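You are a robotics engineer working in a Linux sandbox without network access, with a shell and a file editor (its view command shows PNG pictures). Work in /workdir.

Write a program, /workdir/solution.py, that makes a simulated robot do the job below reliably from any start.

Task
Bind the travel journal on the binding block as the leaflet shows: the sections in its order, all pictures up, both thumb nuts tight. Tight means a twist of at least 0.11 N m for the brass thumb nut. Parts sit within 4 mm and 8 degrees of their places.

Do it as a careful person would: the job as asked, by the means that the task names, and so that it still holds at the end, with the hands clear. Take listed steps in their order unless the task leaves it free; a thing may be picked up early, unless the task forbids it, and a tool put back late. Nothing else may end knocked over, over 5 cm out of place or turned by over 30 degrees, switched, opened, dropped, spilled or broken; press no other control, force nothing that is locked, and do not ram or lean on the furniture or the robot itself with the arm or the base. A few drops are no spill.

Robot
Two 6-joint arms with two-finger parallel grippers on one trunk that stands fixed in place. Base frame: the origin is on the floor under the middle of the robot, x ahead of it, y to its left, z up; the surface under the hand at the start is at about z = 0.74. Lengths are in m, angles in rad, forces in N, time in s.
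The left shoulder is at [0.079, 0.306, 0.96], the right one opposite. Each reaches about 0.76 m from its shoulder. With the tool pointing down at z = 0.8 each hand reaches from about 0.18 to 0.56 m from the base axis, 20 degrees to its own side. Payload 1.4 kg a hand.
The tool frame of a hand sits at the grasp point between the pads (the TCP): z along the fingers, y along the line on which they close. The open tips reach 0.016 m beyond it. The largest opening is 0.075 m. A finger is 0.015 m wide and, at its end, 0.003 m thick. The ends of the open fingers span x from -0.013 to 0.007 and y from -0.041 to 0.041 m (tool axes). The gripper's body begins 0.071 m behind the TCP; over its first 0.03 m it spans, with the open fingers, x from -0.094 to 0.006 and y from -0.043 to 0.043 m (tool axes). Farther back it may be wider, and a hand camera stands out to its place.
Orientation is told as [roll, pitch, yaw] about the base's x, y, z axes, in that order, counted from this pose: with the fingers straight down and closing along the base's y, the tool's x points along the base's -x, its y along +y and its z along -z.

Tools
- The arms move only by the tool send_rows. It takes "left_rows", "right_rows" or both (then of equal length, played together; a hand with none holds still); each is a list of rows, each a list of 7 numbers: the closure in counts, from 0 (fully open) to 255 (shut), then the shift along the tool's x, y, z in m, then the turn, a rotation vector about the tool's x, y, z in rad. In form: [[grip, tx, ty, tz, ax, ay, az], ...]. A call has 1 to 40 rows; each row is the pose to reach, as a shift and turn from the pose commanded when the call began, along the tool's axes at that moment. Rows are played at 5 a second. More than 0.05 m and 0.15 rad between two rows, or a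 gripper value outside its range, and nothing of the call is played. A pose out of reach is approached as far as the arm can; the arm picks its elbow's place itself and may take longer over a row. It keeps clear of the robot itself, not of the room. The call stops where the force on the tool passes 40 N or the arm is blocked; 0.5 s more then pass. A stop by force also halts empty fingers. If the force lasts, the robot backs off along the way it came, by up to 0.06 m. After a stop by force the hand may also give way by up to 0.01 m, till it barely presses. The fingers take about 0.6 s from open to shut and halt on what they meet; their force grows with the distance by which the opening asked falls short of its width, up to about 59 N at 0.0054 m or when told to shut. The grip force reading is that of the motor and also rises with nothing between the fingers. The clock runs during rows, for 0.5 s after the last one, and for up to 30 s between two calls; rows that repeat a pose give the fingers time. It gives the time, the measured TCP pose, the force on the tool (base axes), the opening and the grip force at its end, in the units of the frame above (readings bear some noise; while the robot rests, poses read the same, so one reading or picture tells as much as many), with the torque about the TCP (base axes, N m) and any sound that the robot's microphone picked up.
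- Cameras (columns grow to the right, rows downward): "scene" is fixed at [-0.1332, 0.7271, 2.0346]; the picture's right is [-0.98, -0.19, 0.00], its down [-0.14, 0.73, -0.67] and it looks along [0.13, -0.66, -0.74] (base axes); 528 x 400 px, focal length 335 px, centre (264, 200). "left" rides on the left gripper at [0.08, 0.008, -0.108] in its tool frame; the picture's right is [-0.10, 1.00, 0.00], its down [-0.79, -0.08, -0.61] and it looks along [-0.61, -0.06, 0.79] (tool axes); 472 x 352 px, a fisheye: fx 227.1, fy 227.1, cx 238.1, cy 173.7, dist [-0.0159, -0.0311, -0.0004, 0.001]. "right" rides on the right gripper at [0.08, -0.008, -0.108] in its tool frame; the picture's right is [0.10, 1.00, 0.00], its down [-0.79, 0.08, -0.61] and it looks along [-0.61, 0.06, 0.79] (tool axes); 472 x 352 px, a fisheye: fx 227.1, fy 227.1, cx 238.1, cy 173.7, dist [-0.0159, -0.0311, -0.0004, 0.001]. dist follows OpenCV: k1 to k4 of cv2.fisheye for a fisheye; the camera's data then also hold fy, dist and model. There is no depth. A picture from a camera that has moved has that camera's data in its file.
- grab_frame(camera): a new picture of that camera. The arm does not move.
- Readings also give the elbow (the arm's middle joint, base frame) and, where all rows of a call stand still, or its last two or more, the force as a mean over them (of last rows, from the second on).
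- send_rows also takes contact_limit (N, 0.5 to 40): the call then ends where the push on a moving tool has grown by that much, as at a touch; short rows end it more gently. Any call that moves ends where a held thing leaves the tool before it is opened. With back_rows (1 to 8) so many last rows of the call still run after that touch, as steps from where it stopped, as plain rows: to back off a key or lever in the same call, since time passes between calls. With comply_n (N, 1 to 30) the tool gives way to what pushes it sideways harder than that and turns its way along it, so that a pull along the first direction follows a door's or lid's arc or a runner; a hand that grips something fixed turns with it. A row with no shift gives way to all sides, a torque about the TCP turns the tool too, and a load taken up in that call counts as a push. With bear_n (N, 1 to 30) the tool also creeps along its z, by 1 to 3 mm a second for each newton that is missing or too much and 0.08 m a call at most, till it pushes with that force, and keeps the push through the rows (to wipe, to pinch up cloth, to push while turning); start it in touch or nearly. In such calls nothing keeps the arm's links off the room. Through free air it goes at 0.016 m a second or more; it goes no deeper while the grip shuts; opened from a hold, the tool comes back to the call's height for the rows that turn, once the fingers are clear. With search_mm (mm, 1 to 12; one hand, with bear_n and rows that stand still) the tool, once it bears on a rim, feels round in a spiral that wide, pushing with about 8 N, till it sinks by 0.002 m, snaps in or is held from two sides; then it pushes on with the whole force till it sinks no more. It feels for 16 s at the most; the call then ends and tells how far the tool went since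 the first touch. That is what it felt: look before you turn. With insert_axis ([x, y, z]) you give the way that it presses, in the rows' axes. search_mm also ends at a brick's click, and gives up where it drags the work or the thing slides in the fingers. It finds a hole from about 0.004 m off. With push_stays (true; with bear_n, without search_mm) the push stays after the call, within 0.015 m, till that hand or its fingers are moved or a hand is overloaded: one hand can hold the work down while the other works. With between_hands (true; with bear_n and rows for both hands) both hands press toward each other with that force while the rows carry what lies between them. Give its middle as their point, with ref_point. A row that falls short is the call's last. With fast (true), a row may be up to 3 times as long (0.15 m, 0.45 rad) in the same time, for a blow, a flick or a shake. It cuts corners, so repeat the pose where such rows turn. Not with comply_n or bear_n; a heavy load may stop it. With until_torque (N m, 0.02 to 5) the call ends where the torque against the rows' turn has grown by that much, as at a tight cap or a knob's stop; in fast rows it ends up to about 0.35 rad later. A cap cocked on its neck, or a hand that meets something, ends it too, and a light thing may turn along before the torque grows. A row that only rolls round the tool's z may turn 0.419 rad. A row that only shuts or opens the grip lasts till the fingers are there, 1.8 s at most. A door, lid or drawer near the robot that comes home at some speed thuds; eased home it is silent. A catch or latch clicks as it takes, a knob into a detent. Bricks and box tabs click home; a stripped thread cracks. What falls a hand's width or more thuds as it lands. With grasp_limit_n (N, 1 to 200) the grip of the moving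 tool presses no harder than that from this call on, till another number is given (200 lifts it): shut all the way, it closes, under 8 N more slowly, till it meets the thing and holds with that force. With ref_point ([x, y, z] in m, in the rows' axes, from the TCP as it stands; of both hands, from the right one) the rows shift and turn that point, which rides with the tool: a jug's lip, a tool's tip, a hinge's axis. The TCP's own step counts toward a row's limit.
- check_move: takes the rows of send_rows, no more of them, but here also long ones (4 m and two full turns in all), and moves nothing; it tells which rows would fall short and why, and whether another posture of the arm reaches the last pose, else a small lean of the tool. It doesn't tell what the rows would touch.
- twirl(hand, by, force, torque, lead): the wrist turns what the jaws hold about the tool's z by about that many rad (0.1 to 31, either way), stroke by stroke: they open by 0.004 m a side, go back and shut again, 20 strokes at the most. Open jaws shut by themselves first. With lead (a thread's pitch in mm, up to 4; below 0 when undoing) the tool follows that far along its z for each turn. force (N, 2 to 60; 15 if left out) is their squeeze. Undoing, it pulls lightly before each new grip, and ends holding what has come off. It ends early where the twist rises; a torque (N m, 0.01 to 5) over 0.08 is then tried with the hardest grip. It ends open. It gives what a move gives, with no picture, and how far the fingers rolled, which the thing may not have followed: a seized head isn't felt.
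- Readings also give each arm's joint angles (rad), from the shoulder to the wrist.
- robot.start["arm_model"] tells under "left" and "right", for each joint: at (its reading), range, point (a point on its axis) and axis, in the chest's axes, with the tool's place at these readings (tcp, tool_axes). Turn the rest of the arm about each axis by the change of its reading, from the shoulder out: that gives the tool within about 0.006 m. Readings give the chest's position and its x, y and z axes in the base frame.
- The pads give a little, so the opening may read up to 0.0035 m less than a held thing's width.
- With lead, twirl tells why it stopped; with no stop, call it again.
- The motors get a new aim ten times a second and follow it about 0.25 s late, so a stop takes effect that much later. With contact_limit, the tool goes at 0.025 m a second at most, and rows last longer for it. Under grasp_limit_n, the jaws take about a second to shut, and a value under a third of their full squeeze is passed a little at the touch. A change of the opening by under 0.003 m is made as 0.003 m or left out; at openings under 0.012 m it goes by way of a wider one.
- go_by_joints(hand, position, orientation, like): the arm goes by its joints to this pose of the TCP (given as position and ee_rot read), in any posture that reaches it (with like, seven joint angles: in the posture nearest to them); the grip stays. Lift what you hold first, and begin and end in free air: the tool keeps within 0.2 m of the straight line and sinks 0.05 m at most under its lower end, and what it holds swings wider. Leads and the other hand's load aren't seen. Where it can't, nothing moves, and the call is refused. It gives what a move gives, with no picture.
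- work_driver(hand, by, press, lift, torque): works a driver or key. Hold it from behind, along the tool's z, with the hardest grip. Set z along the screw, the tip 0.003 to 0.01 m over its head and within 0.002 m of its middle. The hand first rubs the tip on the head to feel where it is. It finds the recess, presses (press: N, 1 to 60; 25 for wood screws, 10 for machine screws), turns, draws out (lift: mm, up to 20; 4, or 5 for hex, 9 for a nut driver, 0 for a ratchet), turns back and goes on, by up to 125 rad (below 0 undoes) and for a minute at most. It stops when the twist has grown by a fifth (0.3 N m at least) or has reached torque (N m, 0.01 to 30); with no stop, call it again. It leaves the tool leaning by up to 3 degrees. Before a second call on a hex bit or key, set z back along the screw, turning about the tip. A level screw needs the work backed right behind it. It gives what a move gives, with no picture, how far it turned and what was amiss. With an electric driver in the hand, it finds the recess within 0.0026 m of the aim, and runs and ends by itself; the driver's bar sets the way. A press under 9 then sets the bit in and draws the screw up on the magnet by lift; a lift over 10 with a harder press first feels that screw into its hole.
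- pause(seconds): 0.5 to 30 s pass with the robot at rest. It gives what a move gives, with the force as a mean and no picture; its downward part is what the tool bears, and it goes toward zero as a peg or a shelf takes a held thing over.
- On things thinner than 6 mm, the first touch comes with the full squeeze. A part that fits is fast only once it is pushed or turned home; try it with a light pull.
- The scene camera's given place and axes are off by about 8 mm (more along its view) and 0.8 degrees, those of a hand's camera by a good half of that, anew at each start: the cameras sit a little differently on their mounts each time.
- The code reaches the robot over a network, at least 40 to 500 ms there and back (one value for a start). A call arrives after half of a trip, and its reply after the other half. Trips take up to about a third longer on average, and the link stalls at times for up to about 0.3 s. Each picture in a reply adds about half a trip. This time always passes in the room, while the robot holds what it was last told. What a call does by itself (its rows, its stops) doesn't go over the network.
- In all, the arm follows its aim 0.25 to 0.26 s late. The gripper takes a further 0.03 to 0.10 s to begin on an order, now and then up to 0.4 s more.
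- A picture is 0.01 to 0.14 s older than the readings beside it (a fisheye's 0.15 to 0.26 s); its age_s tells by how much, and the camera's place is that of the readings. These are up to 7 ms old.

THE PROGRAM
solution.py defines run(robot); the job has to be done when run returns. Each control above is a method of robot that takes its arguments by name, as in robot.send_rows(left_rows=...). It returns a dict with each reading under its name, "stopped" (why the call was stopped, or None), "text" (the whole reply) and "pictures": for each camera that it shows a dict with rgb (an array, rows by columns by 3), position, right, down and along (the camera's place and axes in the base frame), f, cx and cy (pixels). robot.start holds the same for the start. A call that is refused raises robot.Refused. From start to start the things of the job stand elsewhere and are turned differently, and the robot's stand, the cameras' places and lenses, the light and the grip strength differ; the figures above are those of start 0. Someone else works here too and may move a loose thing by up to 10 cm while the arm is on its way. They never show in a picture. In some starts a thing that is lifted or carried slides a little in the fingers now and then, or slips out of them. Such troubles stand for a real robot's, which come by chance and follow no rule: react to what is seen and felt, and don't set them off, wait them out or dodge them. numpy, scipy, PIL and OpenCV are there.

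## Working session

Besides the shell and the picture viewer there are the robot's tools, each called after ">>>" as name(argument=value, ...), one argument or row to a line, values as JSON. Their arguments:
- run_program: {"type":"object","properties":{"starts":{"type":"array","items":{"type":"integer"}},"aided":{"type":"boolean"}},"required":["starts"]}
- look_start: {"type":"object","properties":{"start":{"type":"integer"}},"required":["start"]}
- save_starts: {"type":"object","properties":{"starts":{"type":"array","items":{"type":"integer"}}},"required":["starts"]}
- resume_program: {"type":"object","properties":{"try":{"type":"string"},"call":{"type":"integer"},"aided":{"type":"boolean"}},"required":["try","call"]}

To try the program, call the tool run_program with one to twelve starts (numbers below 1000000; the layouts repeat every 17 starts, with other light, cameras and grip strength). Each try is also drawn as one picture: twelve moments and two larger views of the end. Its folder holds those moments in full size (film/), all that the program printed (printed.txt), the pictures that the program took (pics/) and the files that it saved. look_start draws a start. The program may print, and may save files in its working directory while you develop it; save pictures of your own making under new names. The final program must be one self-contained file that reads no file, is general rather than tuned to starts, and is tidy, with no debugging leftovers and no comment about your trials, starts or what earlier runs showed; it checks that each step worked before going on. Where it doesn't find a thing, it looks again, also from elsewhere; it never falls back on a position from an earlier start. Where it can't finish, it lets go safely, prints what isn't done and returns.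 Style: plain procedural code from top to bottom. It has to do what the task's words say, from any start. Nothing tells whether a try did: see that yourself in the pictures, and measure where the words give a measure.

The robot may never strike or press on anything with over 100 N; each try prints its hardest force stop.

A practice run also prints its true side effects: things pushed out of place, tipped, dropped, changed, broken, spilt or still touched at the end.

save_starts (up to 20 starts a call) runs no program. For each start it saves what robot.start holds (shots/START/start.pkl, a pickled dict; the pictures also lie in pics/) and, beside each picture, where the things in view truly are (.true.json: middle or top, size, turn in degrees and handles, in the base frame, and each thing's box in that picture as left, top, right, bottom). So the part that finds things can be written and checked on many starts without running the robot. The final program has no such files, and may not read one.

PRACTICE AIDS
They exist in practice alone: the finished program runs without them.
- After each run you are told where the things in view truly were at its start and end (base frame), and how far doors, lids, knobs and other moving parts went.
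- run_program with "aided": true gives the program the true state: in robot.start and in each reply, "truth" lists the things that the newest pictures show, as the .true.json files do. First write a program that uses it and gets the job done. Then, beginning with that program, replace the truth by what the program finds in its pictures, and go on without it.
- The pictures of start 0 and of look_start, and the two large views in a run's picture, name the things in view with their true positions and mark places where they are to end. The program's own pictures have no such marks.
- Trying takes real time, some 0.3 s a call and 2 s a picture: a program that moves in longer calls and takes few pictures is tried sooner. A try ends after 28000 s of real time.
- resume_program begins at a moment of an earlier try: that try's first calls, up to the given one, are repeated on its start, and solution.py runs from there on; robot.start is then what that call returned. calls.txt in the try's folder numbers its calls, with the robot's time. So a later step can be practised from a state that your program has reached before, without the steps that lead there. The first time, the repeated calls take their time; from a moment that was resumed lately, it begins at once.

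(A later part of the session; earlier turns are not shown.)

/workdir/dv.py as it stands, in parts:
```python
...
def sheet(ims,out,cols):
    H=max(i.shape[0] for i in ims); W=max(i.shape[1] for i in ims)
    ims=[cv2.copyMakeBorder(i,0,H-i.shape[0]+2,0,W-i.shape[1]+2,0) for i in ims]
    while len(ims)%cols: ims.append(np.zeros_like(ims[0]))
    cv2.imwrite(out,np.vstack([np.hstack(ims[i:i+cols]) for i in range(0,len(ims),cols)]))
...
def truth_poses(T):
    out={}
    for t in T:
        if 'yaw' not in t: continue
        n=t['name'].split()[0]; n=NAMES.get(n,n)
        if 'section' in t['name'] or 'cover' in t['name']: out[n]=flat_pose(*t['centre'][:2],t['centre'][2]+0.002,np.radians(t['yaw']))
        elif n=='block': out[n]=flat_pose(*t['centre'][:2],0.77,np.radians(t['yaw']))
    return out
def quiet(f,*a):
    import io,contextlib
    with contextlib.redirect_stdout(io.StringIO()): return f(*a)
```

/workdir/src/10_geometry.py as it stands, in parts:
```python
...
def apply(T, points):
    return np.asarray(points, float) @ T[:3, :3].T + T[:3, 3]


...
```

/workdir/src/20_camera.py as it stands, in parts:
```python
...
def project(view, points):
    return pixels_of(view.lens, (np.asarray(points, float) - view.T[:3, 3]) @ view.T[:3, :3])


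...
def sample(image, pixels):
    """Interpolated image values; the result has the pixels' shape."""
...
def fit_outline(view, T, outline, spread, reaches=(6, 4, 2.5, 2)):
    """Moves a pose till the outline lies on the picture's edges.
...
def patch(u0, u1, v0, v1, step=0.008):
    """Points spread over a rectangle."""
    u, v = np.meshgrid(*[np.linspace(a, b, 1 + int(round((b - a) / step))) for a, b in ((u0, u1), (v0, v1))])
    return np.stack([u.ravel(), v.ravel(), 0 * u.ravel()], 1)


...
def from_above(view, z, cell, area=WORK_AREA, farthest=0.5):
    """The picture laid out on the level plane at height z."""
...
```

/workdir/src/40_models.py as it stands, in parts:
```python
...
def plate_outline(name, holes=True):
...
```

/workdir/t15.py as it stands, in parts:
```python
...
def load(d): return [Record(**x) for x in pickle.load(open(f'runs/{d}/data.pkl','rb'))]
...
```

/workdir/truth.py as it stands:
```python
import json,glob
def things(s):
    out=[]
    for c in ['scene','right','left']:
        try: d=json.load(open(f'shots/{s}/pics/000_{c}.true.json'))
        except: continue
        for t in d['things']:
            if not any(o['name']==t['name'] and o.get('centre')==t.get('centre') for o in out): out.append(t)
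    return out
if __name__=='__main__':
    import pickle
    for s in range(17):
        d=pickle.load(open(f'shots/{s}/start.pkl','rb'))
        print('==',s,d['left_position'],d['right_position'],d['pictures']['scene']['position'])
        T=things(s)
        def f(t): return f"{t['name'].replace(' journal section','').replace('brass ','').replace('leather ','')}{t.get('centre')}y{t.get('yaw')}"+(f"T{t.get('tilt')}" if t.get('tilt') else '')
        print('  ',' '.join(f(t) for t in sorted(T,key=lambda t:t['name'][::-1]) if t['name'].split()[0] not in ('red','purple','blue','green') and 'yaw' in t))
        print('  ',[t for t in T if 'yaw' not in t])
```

View /workdir/start0/pics/000_scene.png

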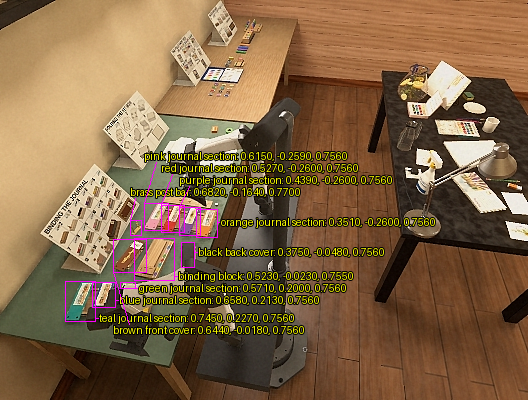

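```bash
cd /workdir; python3 truth.py; cat mont.py crop.py; cat t20.py; cat solution.py; ls runs v
```

```text
== 0 [0.3016, 0.3928, 0.9598] [0.3106, -0.2421, 0.9609] [-0.1332  0.7271  2.0346]
   binding block[0.523, -0.023, 0.755]y-92.0 orange[0.351, -0.26, 0.756]y-90.0 pink[0.615, -0.259, 0.756]y-90.0 teal[0.745, 0.227, 0.756]y-81.0 yellow[0.484, 0.186, 0.756]y-81.0 post bar[0.682, -0.164, 0.77]y166.0 washer[0.485, -0.388, 0.758]y90.0 washer[0.535, -0.388, 0.758]y90.0 black back cover[0.375, -0.048, 0.756]y-72.0 brown front cover[0.644, -0.018, 0.756]y-100.0 thumb nut[0.52, -0.454, 0.746]y-93.0 thumb nut[0.338, -0.392, 0.746]y-54.0
   []
== 1 [0.2712, 0.0229, 0.9639] [0.2994, -0.2564, 0.9609] [-0.6607  0.85    2.3081]
   binding block[0.421, 0.021, 0.755]y-90.0 orange[0.301, -0.199, 0.756]y-87.0 pink[0.564, -0.185, 0.756]y-87.0 teal[0.557, 0.263, 0.756]y-83.0 yellow[0.295, 0.229, 0.756]y-83.0 post bar[0.353, -0.402, 0.77]y85.0 washer[0.394, -0.33, 0.758]y90.0 washer[0.444, -0.33, 0.758]y90.0 black back cover[0.272, 0.005, 0.756]y-85.0 brown front cover[0.563, 0.039, 0.756]y-85.0 thumb nut[0.516, -0.371, 0.748]y-1.0T90 thumb nut[0.429, -0.415, 0.746]y-68.0
   []
== 2 [0.2948, 0.4097, 0.9619] [0.3173, -0.234, 0.9975] [-0.8485 -1.9181  1.7542]
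   binding block[0.507, 0.015, 0.755]y-97.0 orange[0.373, -0.195, 0.756]y-90.0 pink[0.637, -0.195, 0.756]y-90.0 teal[0.646, 0.234, 0.756]y-107.0 yellow[0.394, 0.313, 0.756]y-107.0 post bar[0.347, -0.328, 0.77]y-156.0 washer[0.518, -0.328, 0.758]y91.0 washer[0.568, -0.328, 0.758]y91.0 black back cover[0.361, 0.006, 0.756]y-77.0 brown front cover[0.634, 0.033, 0.756]y-78.0 thumb nut[0.708, -0.383, 0.746]y-103.0 thumb nut[0.402, -0.423, 0.746]y36.0
   []
== 3 [0.3127, 0.1137, 0.9823] [0.3136, -0.2383, 0.9611] [-0.1165  0.4962  2.3368]
   binding block[0.46, 0.064, 0.755]y-99.0 orange[0.296, -0.154, 0.756]y-89.0 pink[0.56, -0.149, 0.756]y-89.0 teal[0.592, 0.324, 0.756]y-102.0 yellow[0.334, 0.378, 0.756]y-102.0 post bar[0.309, -0.304, 0.77]y-116.0 washer[0.474, -0.288, 0.758]y90.0 washer[0.524, -0.288, 0.758]y90.0 black back cover[0.305, 0.105, 0.756]y-93.0 brown front cover[0.602, 0.058, 0.756]y-104.0 thumb nut[0.589, -0.264, 0.754]y152.0 thumb nut[0.572, -0.385, 0.746]y157.0
   []
== 4 [0.276, 0.1863, 1.0217] [0.2805, -0.4302, 0.9573] [0.0253 1.055  2.3286]
   binding block[0.451, 0.174, 0.755]y-86.0 orange[0.319, -0.041, 0.756]y-88.0 pink[0.582, -0.031, 0.756]y-88.0 teal[0.611, 0.379, 0.756]y-102.0 yellow[0.353, 0.434, 0.756]y-102.0 post bar[0.719, -0.143, 0.746]y43.0T97 black back cover[0.318, 0.199, 0.756]y-102.0 brown front cover[0.617, 0.183, 0.756]y-77.0 thumb nut[0.284, -0.19, 0.746]y90.0 thumb nut[0.257, 0.005, 0.746]y159.0
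   [{'name': 'white card box left front ear', 'centre': [0.364, -0.481, 0.741], 'handles': [[0.342, -0.49, 0.741]], 'moves': 'turns', 'axis': [0.0, 1.0, 0.0], 'pivot': [0.393, -0.48, 0.741], 'now': -0.0, 'shut_open': [90.0, 0.0], 'box': [206, 171, 218, 176]}]
== 5 [0.3043, 0.3873, 0.959] [0.3255, -0.3107, 0.961] [-0.0836 -2.3049  2.1048]
   binding block[0.366, 0.013, 0.755]y-89.0 orange[0.209, -0.192, 0.756]y-92.0 pink[0.472, -0.202, 0.756]y-92.0 teal[0.478, 0.278, 0.756]y-88.0 yellow[0.214, 0.269, 0.756]y-88.0 post bar[0.519, -0.366, 0.77]y-75.0 washer[0.287, -0.354, 0.758]y94.0 washer[0.337, -0.35, 0.758]y94.0 black back cover[0.25, 0.062, 0.756]y-103.0 brown front cover[0.5, -0.011, 0.756]y-100.0 thumb nut[0.233, -0.068, 0.746]y-12.0 thumb nut[0.471, -0.46, 0.746]y52.0
   []
== 6 [0.3156, 0.1018, 0.9623] [0.3521, -0.1766, 0.9614] [-0.3234 -1.9569  1.8954]
   binding block[0.408, 0.07, 0.755]y-91.0 orange[0.298, -0.151, 0.756]y-89.0 pink[0.562, -0.146, 0.756]y-89.0 teal[0.542, 0.281, 0.756]y-90.0 yellow[0.278, 0.28, 0.756]y-90.0 post bar[0.561, -0.361, 0.77]y125.0 washer[0.385, -0.288, 0.758]y90.0 washer[0.435, -0.288, 0.758]y90.0 black back cover[0.257, 0.059, 0.756]y-86.0 brown front cover[0.566, 0.052, 0.756]y-73.0 thumb nut[0.26, -0.354, 0.746]y176.0 thumb nut[0.323, -0.002, 0.746]y9.0
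   []
== 7 [0.2891, 0.4143, 0.9583] [0.3465, -0.231, 0.9612] [-0.7115 -2.5596  2.2952]
   binding block[0.512, 0.017, 0.755]y-96.0 orange[0.353, -0.186, 0.756]y-94.0 pink[0.616, -0.206, 0.756]y-94.0 teal[0.631, 0.269, 0.756]y-83.0 yellow[0.369, 0.236, 0.756]y-83.0 post bar[0.618, -0.409, 0.77]y21.0 washer[0.485, -0.338, 0.758]y90.0 washer[0.535, -0.338, 0.758]y90.0 black back cover[0.387, 0.039, 0.756]y-91.0 brown front cover[0.664, -0.009, 0.756]y-100.0 thumb nut[0.48, -0.412, 0.746]y-169.0 thumb nut[0.325, -0.305, 0.746]y-111.0
   []
== 8 [0.2759, 0.4376, 1.0044] [0.3313, -0.2141, 0.9877] [-0.3329 -1.9762  1.8133]
   fittings board[0.496, -0.282, 0.749]y-90.0 binding block[0.498, 0.091, 0.755]y-84.0 orange[0.374, -0.124, 0.756]y-95.0 pink[0.637, -0.148, 0.756]y-95.0 teal[0.646, 0.307, 0.756]y-99.0 yellow[0.385, 0.349, 0.756]y-99.0 post bar[0.492, -0.361, 0.77]y105.0 washer[0.486, -0.282, 0.758]y90.0 washer[0.536, -0.282, 0.758]y90.0 black back cover[0.369, 0.078, 0.756]y-81.0 brown front cover[0.615, 0.057, 0.756]y-84.0 drying rest[0.506, -0.136, 0.747]y-95.0
   []
== 9 [0.3355, 0.2077, 0.9611] [0.304, -0.1368, 0.9612] [0.0776 0.5493 2.3015]
   binding block[0.486, 0.167, 0.755]y-89.0 orange[0.33, -0.034, 0.756]y-93.0 pink[0.593, -0.049, 0.756]y-93.0 teal[0.6, 0.381, 0.756]y-94.0 yellow[0.337, 0.397, 0.756]y-94.0 post bar[0.557, -0.255, 0.77]y-159.0 washer[0.435, -0.188, 0.758]y90.0 washer[0.485, -0.188, 0.758]y90.0 black back cover[0.366, 0.168, 0.756]y-96.0 brown front cover[0.604, 0.167, 0.756]y-87.0 thumb nut[0.274, -0.147, 0.746]y-106.0 thumb nut[0.338, -0.2, 0.754]y6.0
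   []
== 10 [0.3167, 0.1048, 0.9617] [0.2584, -0.4667, 0.9579] [-0.0521  0.6005  2.2185]
   binding block[0.504, 0.095, 0.755]y-101.0 orange[0.363, -0.161, 0.756]y-87.0 pink[0.627, -0.146, 0.756]y-87.0 teal[0.638, 0.349, 0.756]y-83.0 yellow[0.376, 0.315, 0.756]y-83.0 post bar[0.674, -0.276, 0.77]y-81.0 washer[0.485, -0.288, 0.758]y90.0 washer[0.535, -0.288, 0.758]y90.0 black back cover[0.37, 0.039, 0.756]y-81.0 brown front cover[0.659, 0.123, 0.756]y-79.0 drying rest[0.37, 0.039, 0.747]y-81.0
   []
== 11 [0.2646, 0.063, 1.0003] [0.2977, -0.1494, 0.9898] [-0.5465  0.8324  1.9663]
   binding block[0.355, 0.092, 0.755]y98.0 orange[0.223, -0.13, 0.756]y-95.0 pink[0.486, -0.153, 0.756]y-95.0 teal[0.485, 0.345, 0.756]y-82.0 yellow[0.224, 0.306, 0.756]y-82.0 post bar[0.554, -0.325, 0.778]y134.0 washer[0.425, -0.316, 0.758]y97.0 washer[0.475, -0.31, 0.758]y97.0 black back cover[0.221, 0.074, 0.756]y-101.0 brown front cover[0.482, 0.086, 0.756]y-78.0 drying rest[0.355, -0.141, 0.747]y-95.0 thumb nut[0.285, -0.249, 0.746]y-85.0
   []
== 12 [0.2999, 0.1485, 0.9625] [0.348, -0.1844, 0.9613] [-0.2699  0.6518  2.1662]
   binding block[0.46, 0.123, 0.755]y-89.0 orange[0.325, -0.084, 0.756]y-94.0 pink[0.588, -0.104, 0.756]y-94.0 teal[0.588, 0.387, 0.756]y-85.0 yellow[0.325, 0.363, 0.756]y-85.0 post bar[0.275, -0.22, 0.77]y-153.0 washer[0.435, -0.236, 0.758]y90.0 washer[0.485, -0.237, 0.758]y90.0 black back cover[0.334, 0.161, 0.756]y-68.0 brown front cover[0.574, 0.163, 0.756]y-101.0 thumb nut[0.519, -0.298, 0.746]y-159.0 thumb nut[0.664, -0.327, 0.746]y-149.0
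   []
== 13 [0.3107, 0.1288, 0.9609] [0.3389, -0.2018, 0.9614] [0.0041 0.5708 2.2353]
   binding block[0.518, 0.096, 0.755]y-96.0 orange[0.377, -0.129, 0.756]y-90.0 pink[0.641, -0.13, 0.756]y-90.0 teal[0.638, 0.302, 0.756]y-99.0 yellow[0.377, 0.343, 0.756]y-99.0 post bar[0.576, -0.342, 0.77]y-108.0 washer[0.438, -0.274, 0.758]y93.0 washer[0.488, -0.271, 0.758]y93.0 black back cover[0.375, 0.103, 0.756]y-108.0 brown front cover[0.676, 0.111, 0.756]y-86.0 drying rest[0.375, 0.103, 0.747]y-108.0 thumb nut[0.378, -0.368, 0.746]y34.0
   []
== 14 [0.2689, 0.0413, 0.9629] [0.3502, -0.2729, 0.9611] [-0.0657  0.4603  2.2533]
   binding block[0.407, 0.027, 0.755]y-74.0 orange[0.273, -0.195, 0.756]y-90.0 pink[0.537, -0.195, 0.756]y-90.0 teal[0.53, 0.318, 0.756]y-80.0 yellow[0.27, 0.273, 0.756]y-80.0 post bar[0.385, -0.405, 0.77]y15.0 washer[0.382, -0.322, 0.758]y91.0 washer[0.432, -0.322, 0.758]y91.0 black back cover[0.279, 0.053, 0.756]y-89.0 brown front cover[0.55, 0.023, 0.756]y-90.0 thumb nut[0.491, -0.404, 0.746]y81.0 thumb nut[0.21, -0.135, 0.746]y-151.0
   []
== 15 [0.2898, 0.4137, 0.9598] [0.353, -0.2823, 0.9613] [-0.112   0.5085  2.288 ]
   binding block[0.518, 0.042, 0.755]y-99.0 orange[0.372, -0.209, 0.756]y-84.0 pink[0.634, -0.182, 0.756]y-84.0 teal[0.627, 0.272, 0.756]y-84.0 yellow[0.364, 0.246, 0.756]y-84.0 post bar[0.594, -0.406, 0.77]y-69.0 washer[0.485, -0.338, 0.758]y90.0 washer[0.535, -0.338, 0.758]y90.0 black back cover[0.363, 0.032, 0.756]y-103.0 brown front cover[0.655, 0.013, 0.756]y-94.0 thumb nut[0.34, -0.087, 0.746]y32.0 thumb nut[0.427, -0.395, 0.746]y144.0
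   []
== 16 [0.3384, 0.2568, 1.0136] [0.2926, -0.4179, 1.0177] [-0.2547  0.6195  2.2658]
   binding block[0.407, 0.175, 0.755]y-101.0 orange[0.272, -0.037, 0.756]y-94.0 pink[0.535, -0.057, 0.756]y-94.0 teal[0.554, 0.417, 0.756]y-99.0 yellow[0.293, 0.458, 0.756]y-99.0 post bar[0.617, -0.264, 0.77]y134.0 washer[0.385, -0.188, 0.758]y90.0 washer[0.435, -0.188, 0.758]y90.0 black back cover[0.257, 0.216, 0.756]y-90.0 brown front cover[0.548, 0.215, 0.756]y-96.0 thumb nut[0.258, -0.226, 0.746]y-117.0 thumb nut[0.217, 0.076, 0.746]y-103.0
   []
import cv2,sys,numpy as np
def mont(fs,out,cols=2,sc=1.6,flip=True):
    ims=[]
    for f in fs:
        im=cv2.imread(f)
        if flip: im=np.ascontiguousarray(im[::-1,::-1])
        im=cv2.resize(im,None,fx=sc,fy=sc,interpolation=cv2.INTER_CUBIC)
        cv2.putText(im,'/'.join(f.split('/')[-3::2]),(5,18),0,0.55,(0,255,255),2)
        ims.append(im)
    h=max(i.shape[0] for i in ims); w=max(i.shape[1] for i in ims)
    ims=[cv2.copyMakeBorder(i,0,h-i.shape[0],0,w-i.shape[1],0) for i in ims]
    while len(ims)%cols: ims.append(np.zeros_like(ims[0]))
    cv2.imwrite(out,np.vstack([np.hstack(ims[i:i+cols]) for i in range(0,len(ims),cols)]))
if __name__=='__main__':
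    mont(sys.argv[4:],sys.argv[1],int(sys.argv[2]),float(sys.argv[3]))
import cv2,numpy as np
def crops(items,out,cols,sc,flip=True,gamma=1):
    ims=[]
    for im,(x,y,w,h) in items:
        if isinstance(im,str): im=cv2.imread(im)
        else: im=im[...,::-1]
        im=im[y:y+h,x:x+w]
        if flip: im=im[::-1,::-1]
        im=(255*(im/255.)**gamma).astype(np.uint8)
        ims.append(cv2.resize(im,None,fx=sc,fy=sc,interpolation=cv2.INTER_CUBIC))
    H=max(i.shape[0] for i in ims); W=max(i.shape[1] for i in ims)
    ims=[cv2.copyMakeBorder(i,0,H-i.shape[0]+2,0,W-i.shape[1]+2,0) for i in ims]
    while len(ims)%cols: ims.append(np.zeros_like(ims[0]))
    cv2.imwrite(out,np.vstack([np.hstack(ims[i:i+cols]) for i in range(0,len(ims),cols)]))
from dv import *
from truth import things
import time
for s in map(int,sys.argv[1:]):
    V=[v for v in quiet(oldviews,f'006_start{s}') if v.tool[2,3]<1.1]; T=truth_poses(things(s)); t0=time.time(); out={}
    for n in T:
        r=''
        for v in V:
            f=spot_flat(v,n,T[n][2,3],[.01,.01,.01,.05,.05,.1])
            if f is None: r+='.'
            else:
                d=difference(f.T,T[n]); r+='X' if np.linalg.norm(d[:2])>0.04 else 'F' if abs(d[5])>0.3 else str(min(9,int(f.support*10)))
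        out[n]=r
    print(s,round(time.time()-t0),' '.join(f'{n[:3]}:{r}' for n,r in sorted(out.items())))
import sys; sys.path.insert(0,'/workdir')
from dv import *
def run(robot):
    rng=np.random.default_rng(int(abs(robot.start['left_position'][1])*1e4))
    C={}; Q={}; data=[]
    def readq(r,h):
        a=np.array(r[h+'_joint angles'])[[0,1,3,4,5,6]]
        if h=='left': a=np.array([-a[0],a[1],a[2],a[3],np.pi-a[4],-a[5]])
        return a
    def note(kind,r,h,**k): data.append(dict(kind=kind,h=h,t=r['time'],qj=readq(r,h),qp=joints_for(h,read_pose(r,h)),c=joints_for(h,C[h]),F=r[h+'_contact_force'],M=r[h+'_ft_torque'],**k)); Q[h]=(data[-1]['qj']+data[-1]['qp'])/2
    for h in ('left','right'):
        C[h]=pose((0.33,0.3*SIDE[h],0.93),TOOL_DOWN)
        r=robot.go_by_joints(hand=h,position=list(C[h][:3,3]),orientation=[0,0,0]); note('sync',r,h); print(r['time'],r['stopped'],(Q[h]-joints_for(h,C[h]))*1e3)
    r=robot.go_by_joints(hand=h,position=list(C[h][:3,3]),orientation=[0,0,0]); note('sync',r,h); print(r['time'],r['stopped'],(Q[h]-joints_for(h,C[h]))*1e3,r['text'][:200])
    band=np.array([5,22,13,11,9,11])*1e-3; bias=np.array([0,4,0,2,0,0])*1e-3
    for i in range(70):
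        k={}; info={}
        big=i%5==0
        if big: n=14
        else: n=int(rng.choice([1,2,4,8]))
        ease=bool(rng.integers(2))
        for h in HANDS:
            while True:
                if big:
                    T=pose((rng.uniform(.25,.6),SIDE[h]*rng.uniform(.18,.4),rng.uniform(.86,.9)),turn((rng.uniform(-.3,.3),rng.uniform(-.3,.1),0))@turn((0,0,-SIDE[h]*rng.uniform(.3,1.6)))@TOOL_DOWN); q=joints_for(h,T)
                else:
                    q=Q[h]+rng.uniform(-1,1,6)*rng.choice([0.01,0.03,0.08])*min(1,n/3+0.3); T=forward(h,q)
                    if not(0.85<T[2,3]<0.95): continue
                if q[2]>0.5 and abs(q[3])<1.45 and abs(q[5])<1.95: break
            d=np.sign(q-Q[h]); s=np.arange(0,n+1)/n
            if ease: s=s*s*(3-2*s)
            cs=[Q[h]+(q-Q[h])*x-bias+d*band*(0.8 if x==0 else 1) for x in s]
            rows=[]
            for c in cs:
                D=inverse(C[h])@forward(h,c); rows.append([0,*D[:3,3],*turn_of(D[:3,:3])])
            k[h+'_rows']=[[float(x) for x in r] for r in rows]; info[h]=dict(q0=Q[h],goal=q,n=n,ease=ease,c0=joints_for(h,C[h]),Cn=forward(h,cs[-1]))
        try: r=robot.send_rows(**k)
        except robot.Refused as e: print('refused',str(e)[:80]); continue
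        if r['stopped']: print(r['stopped'])
        for h in HANDS: C[h]=info[h].pop('Cn'); note('move',r,h,**info[h])
        if i%7==3:
            r=robot.pause(seconds=1)
            for h in HANDS: note('pause',r,h)
    pickle.dump(data,open('data.pkl','wb'))
runs:
002_start0
003_start11
004_start0
005_start1
005_start11
005_start4
005_start6
006_start0
006_start1
006_start2
006_start3
006_start4
006_start5
006_start6
006_start7
006_start8
007_start1
007_start14
007_start6
008_start17
008_start18
008_start19
008_start20

v:
a.png
b.png
s0_left.png
s0_right.png
s0_scene.png
scenes0.png
scenes1.png
```

```bash
cd /workdir; ls runs/004_start0/pics | head -80 | tr '\n' ' '; python3 - <<'E'
import pickle,cv2,numpy as np
log=pickle.load(open('runs/004_start0/log.pkl','rb'))
P=[(k['camera'],r['pictures'][k['camera']]['rgb']) for n,k,r in log if n=='grab_frame']
print(len(P))
from dv import sheet
sheet([cv2.resize(np.ascontiguousarray(P[i][1][::-1,::-1,::-1]),None,fx=1.5,fy=1.5,interpolation=cv2.INTER_CUBIC) for i in (19,21,23,24,26,28)],'v/a.png',2)
E
```

```text
000_left.json 000_left.png 000_right.json 000_right.png 000_scene.json 000_scene.png 063_right.json 063_right.png 065_right.json 065_right.png 067_right.json 067_right.png 070_right.json 070_right.png 072_right.json 072_right.png 075_right.json 075_right.png 077_right.json 077_right.png 080_right.json 080_right.png 082_right.json 082_right.png 084_right.json 084_right.png 087_right.json 087_right.png 089_right.json 089_right.png 091_right.json 091_right.png 094_right.json 094_right.png 096_right.json 096_right.png 099_right.json 099_right.png 101_right.json 101_right.png 104_right.json 104_right.png 106_right.json 106_right.png 108_right.json 108_right.png 111_right.json 111_right.png 113_right.json 113_right.png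 115_right.json 115_right.png 117_right.json 117_right.png 120_right.json 120_right.png 124_left.json 124_left.png 126_left.json 126_left.png 128_left.json 128_left.png 131_left.json 131_left.png 29
```

View /workdir/v/a.png

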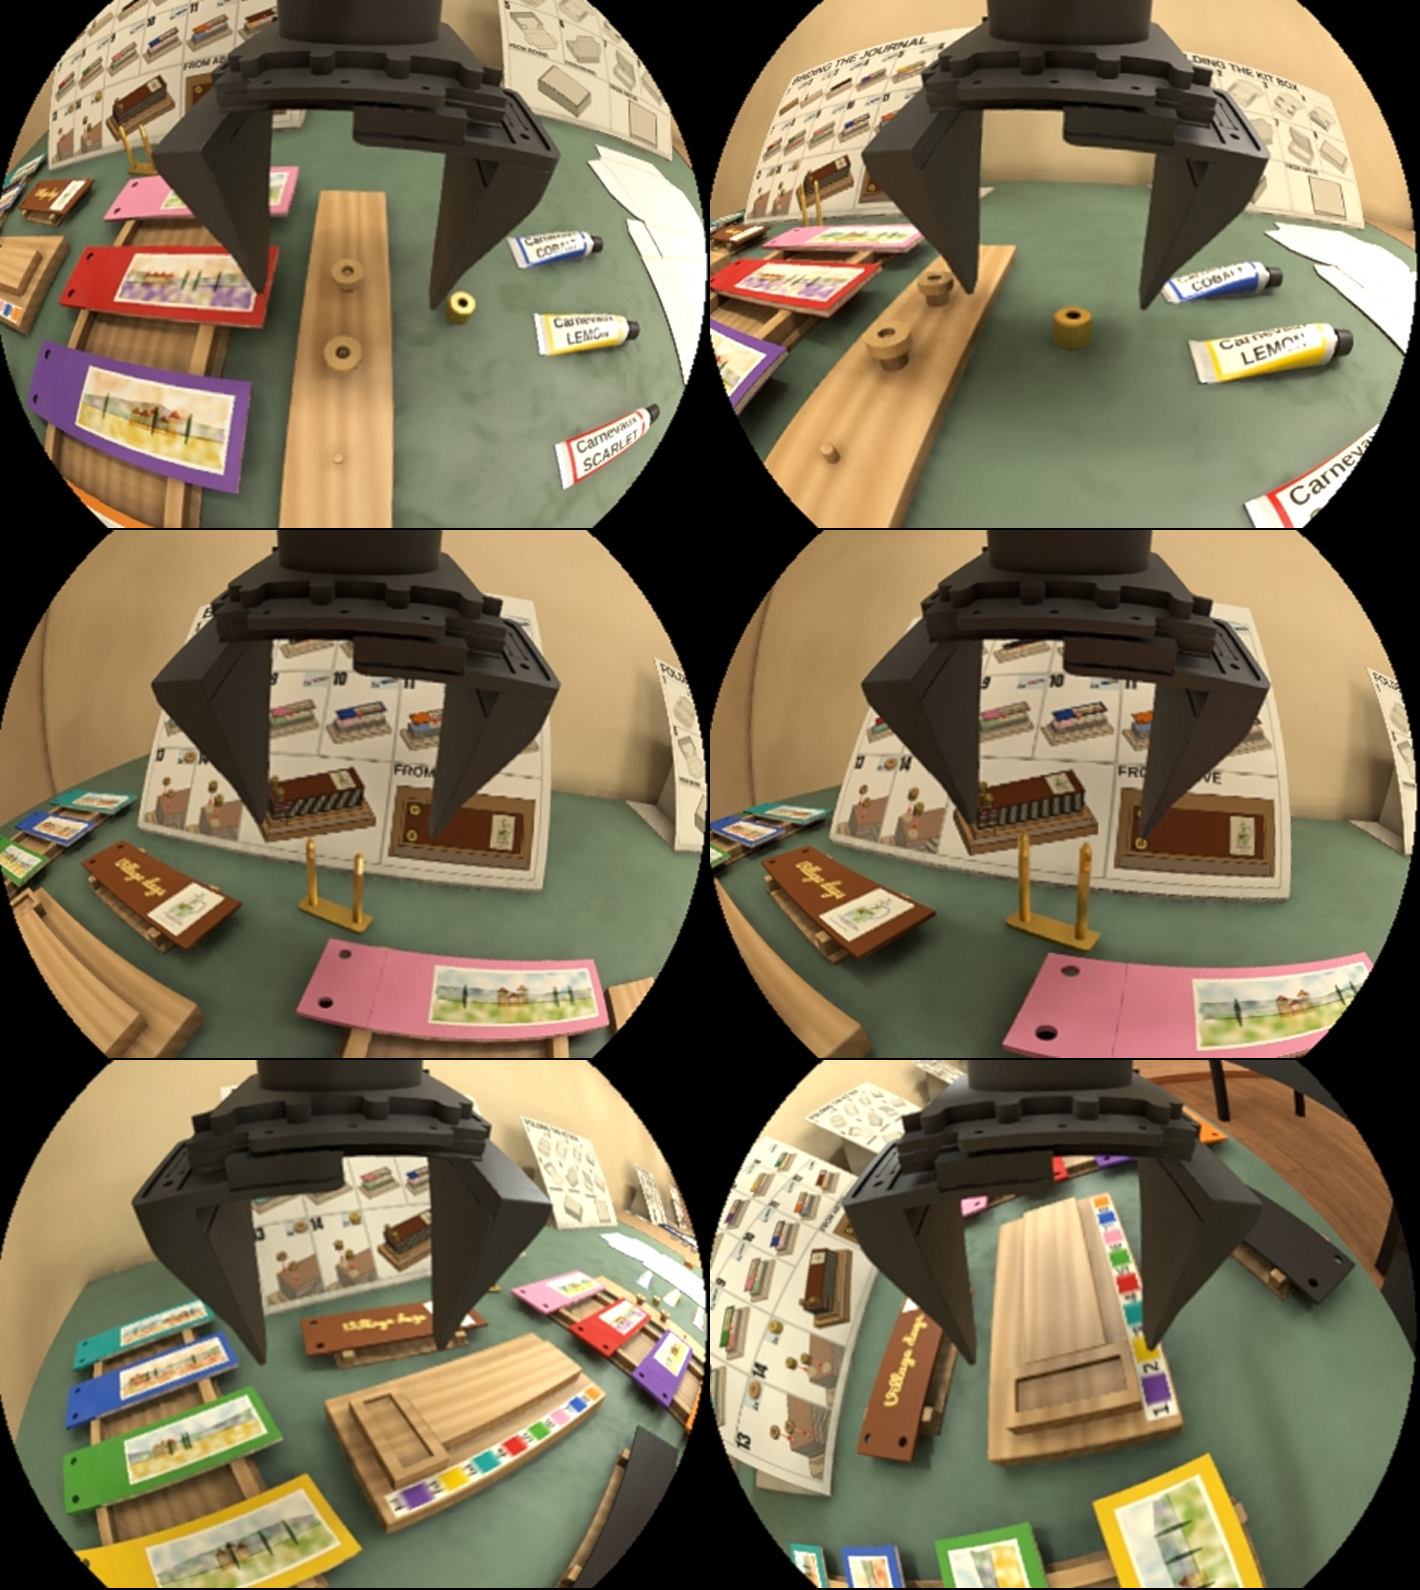

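```bash
cd /workdir; cat > t21.py <<'E'
from dv import *
from truth import things
rows=[]
for s in range(9):
    V=[v for v in quiet(oldviews,f'006_start{s}') if v.tool[2,3]<1.1]; T=truth_poses(things(s))
    for vi,v in enumerate(V):
        plan=from_above(v,0.74,0.01); px=plan.image[plan.clear>0]*110
        g=px[(px[:,1]>px[:,0])&(px[:,1]>px[:,2])&(px[:,0]>0.7*px[:,1])]
        tab=np.median(g,0)
        for n in T:
            if n=='block': continue
            f=fit_outline(v,T[n],plate_outline(n),[.015,.015,.015,.05,.05,.1],(25,15,10,7,5,3,2,2))
            if f.support<0.6 or f.seen<0.6: continue
            uv=project(v,apply(f.T,patch(-0.064,-0.03,-0.02,0.02) if n!='front' else patch(-0.064,-0.055,-0.02,0.02)))
            ok=sample(v.clear,uv)>0.99
            if ok.sum()<5: continue
            rows.append((s,vi,n,np.median(sample(v.image,uv)[ok],0)*110,tab))
pickle.dump(rows,open('cols.pkl','wb'))
E
python3 t21.py; python3 - <<'E'
import sys; sys.path.insert(0,'/workdir')
from dv import *
rows=pickle.load(open('cols.pkl','rb'))
print(len(rows)); tab=np.array([r[4] for r in rows]); print('table',tab.mean(0),tab.std(0),tab.min(0),tab.max(0))
for n in PAINTS:
    c=np.array([r[3] for r in rows if r[2]==n]); t=np.array([r[4] for r in rows if r[2]==n])
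    k=c/t*tab.mean(0)
    print(n,len(c),'raw',c.mean(0),c.std(0),'norm',k.mean(0),k.std(0),k.min(0),k.max(0))
E
```

```text
349
table [120.49 132.99 106.16] [16.31 16.89 15.77] [86.41 99.59 78.  ] [174.23 192.38 164.22]
purple 42 raw [152.79  98.87 182.79] [24.09 17.37 28.65] norm [149.9   97.07 179.57] [23.02 16.32 28.63] [107.81  68.09 129.03] [185.54 125.   227.56]
yellow 33 raw [239.04 199.85  52.42] [21.71 24.8  28.32] norm [240.41 200.53  52.24] [21.55 20.67 24.19] [174.97 144.95  25.47] [277.09 235.75 153.09]
teal 22 raw [ 50.51 153.23 143.71] [ 7.48 19.61 18.39] norm [ 53.63 161.7  153.1 ] [ 4.85 12.97 13.67] [ 42.15 133.5  123.25] [ 59.97 180.59 173.88]
red 33 raw [228.18  68.98  56.47] [26.6 14.8 14. ] norm [229.    68.63  55.98] [24.43 12.68 12.41] [186.61  48.8   38.19] [276.41 101.99  90.26]
green 44 raw [ 92.9  154.21  57.38] [11.25 18.25  7.74] norm [ 94.62 156.86  58.96] [10.   16.05  6.89] [ 64.61 110.7   41.36] [111.59 187.91  72.3 ]
pink 32 raw [244.23 183.18 199.96] [13.94 28.05 28.  ] norm [252.42 188.63 207.55] [22.01 28.32 30.08] [212.59 150.42 167.72] [296.85 256.29 262.08]
blue 32 raw [ 63.99  95.12 172.55] [ 9.16 13.06 23.07] norm [ 67.07  98.98 181.12] [ 6.84 10.08 18.73] [ 52.25  80.89 148.14] [ 79.11 119.23 215.64]
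orange 37 raw [245.89 159.23  72.23] [15.1  21.57 21.68] norm [234.96 152.16  68.7 ] [27.1  22.02 21.61] [176.2  104.54  28.04] [288.22 186.53 105.77]
back 43 raw [67.56 59.05 54.21] [14.9  14.79 15.06] norm [66.89 58.76 54.14] [19.21 18.36 19.47] [39.51 34.77 30.61] [112.78 104.16 103.42]
front 31 raw [143.97  79.59  41.11] [18.9  11.27  9.36] norm [150.85  82.99  43.23] [18.67 11.71 10.53] [114.82  65.29  31.92] [196.59 118.85  81.01]
```

```bash
cd /workdir; python3 - <<'E'
import sys; sys.path.insert(0,'/workdir')
from dv import *
rows=pickle.load(open('cols.pkl','rb'))
P=dict(purple=(153,99,183),yellow=(250,203,48),teal=(53,162,153),red=(236,69,56),green=(94,156,58),pink=(270,185,203),blue=(66,98,178),orange=(275,157,68),back=(66,58,53),front=(149,82,42))
gains=np.geomspace(0.55,1.7,40)
def cls(c):
    r={}
    for n,p in P.items():
        sh=np.minimum(gains[:,None]*np.array(p),255)
        r[n]=((np.log((sh+25)/(c+25))**2).sum(1)/0.05**2+(np.log(gains)/0.2)**2).min()
    return r
worst=[]
for s,vi,n,c,t in rows:
    r=cls(c); o=min((v,k) for k,v in r.items() if k!=n)
    worst.append((o[0]-r[n],s,vi,n,o[1],c.round(),round(r[n],1)))
for w in sorted(worst,key=lambda w:w[0])[:14]: print(w)
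print(np.percentile([w[-1] for w in worst],[50,90,99,100]))
E
```

```text
(np.float64(-165.30208315945765), 8, 2, 'yellow', 'pink', array([254., 249., 185.], dtype=float32), np.float64(190.3))
(np.float64(-5.054179653252687), 8, 5, 'yellow', 'orange', array([247., 218.,  76.], dtype=float32), np.float64(13.2))
(np.float64(-4.593010210205549), 2, 6, 'yellow', 'orange', array([230., 194.,  64.], dtype=float32), np.float64(17.4))
(np.float64(-2.8659119572517326), 7, 4, 'orange', 'yellow', array([254., 139.,  39.], dtype=float32), np.float64(28.5))
(np.float64(-1.3815260087199448), 8, 6, 'yellow', 'orange', array([243., 211.,  68.], dtype=float32), np.float64(13.9))
(np.float64(-0.37071070613490065), 5, 0, 'orange', 'yellow', array([194., 105.,  29.], dtype=float32), np.float64(29.8))
(np.float64(0.1420679487406975), 2, 7, 'yellow', 'orange', array([245., 205.,  66.], dtype=float32), np.float64(12.4))
(np.float64(0.915276281032309), 5, 6, 'orange', 'yellow', array([255., 148.,  45.], dtype=float32), np.float64(17.7))
(np.float64(1.537166794950691), 4, 1, 'orange', 'front', array([220., 142.,  69.], dtype=float32), np.float64(8.3))
(np.float64(2.2437159820717323), 3, 5, 'yellow', 'orange', array([254., 217.,  69.], dtype=float32), np.float64(11.5))
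(np.float64(3.2680441174668378), 4, 6, 'yellow', 'orange', array([255., 223.,  72.], dtype=float32), np.float64(9.6))
(np.float64(4.337434707152747), 4, 5, 'yellow', 'orange', array([255., 227.,  73.], dtype=float32), np.float64(8.6))
(np.float64(5.805447788472163), 2, 0, 'orange', 'front', array([231., 141.,  64.], dtype=float32), np.float64(2.1))
(np.float64(7.32949191375711), 8, 2, 'front', 'orange', array([183., 103.,  56.], dtype=float32), np.float64(2.0))
[  1.2    7.72  28.12 190.3 ]
```

```bash
cd /workdir; python3 - <<'E'
import sys; sys.path.insert(0,'/workdir')
from dv import *
rows=pickle.load(open('cols.pkl','rb'))
P=dict(purple=(153,99,183),yellow=(250,203,48),teal=(53,162,153),red=(236,69,56),green=(94,156,58),pink=(270,185,203),blue=(66,98,178),orange=(275,157,68),back=(66,58,53),front=(149,82,42))
G,W=[a.reshape(-1,1) for a in np.meshgrid(np.geomspace(0.55,1.7,40),np.arange(-30,61,5))]
def cost(c,p):
    sh=np.clip(G*np.array(p)+W,0,255)
    e=(((sh-c)/(4+0.025*c))**2).sum(1)+(np.log(G[:,0])/0.2)**2+(W[:,0]/15)**2
    k=e.argmin(); return e[k],k
for it in range(4):
  for n in P:
    est=[]
    for s,vi,m,c,t in rows:
        if m==n:
            e,k=cost(c,P[n]); est.append(np.where(c>250,np.nan,(c-W[k])/G[k]))
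    P[n]=np.nanmedian(est,0).round()
print({k:tuple(int(x) for x in v) for k,v in P.items()})
worst=[]
for s,vi,n,c,t in rows:
    r={m:cost(c,p)[0] for m,p in P.items()}; o=min((v,k) for k,v in r.items() if k!=n)
    worst.append((round(o[0]-r[n],1),s,vi,n,o[1],c.round(),round(r[n],1)))
for w in sorted(worst,key=lambda w:w[0])[:10]: print(*w)
print(np.percentile([w[-1] for w in worst],[50,90,99,100]))
E
```

```text
{'purple': (152, 99, 183), 'yellow': (248, 202, 49), 'teal': (53, 161, 152), 'red': (232, 69, 57), 'green': (94, 156, 58), 'pink': (247, 182, 199), 'blue': (66, 98, 179), 'orange': (256, 157, 71), 'back': (66, 58, 53), 'front': (148, 82, 42)}
-25.3 8 2 yellow orange [254. 249. 185.] 46.4
4.5 8 2 front orange [183. 103.  56.] 1.0
4.5 8 5 yellow orange [247. 218.  76.] 4.0
4.8 5 1 orange front [199. 109.  37.] 3.4
5.7 4 1 orange front [220. 142.  69.] 1.5
5.9 5 0 orange front [194. 105.  29.] 4.9
6.1 2 6 orange front [232. 156.  83.] 3.0
6.7 4 7 front orange [171.  92.  49.] 0.6
7.0 3 7 front orange [171.  94.  52.] 0.5
7.1 3 3 front orange [166.  86.  42.] 0.8
[ 0.7   2.72  7.1  46.4 ]
```

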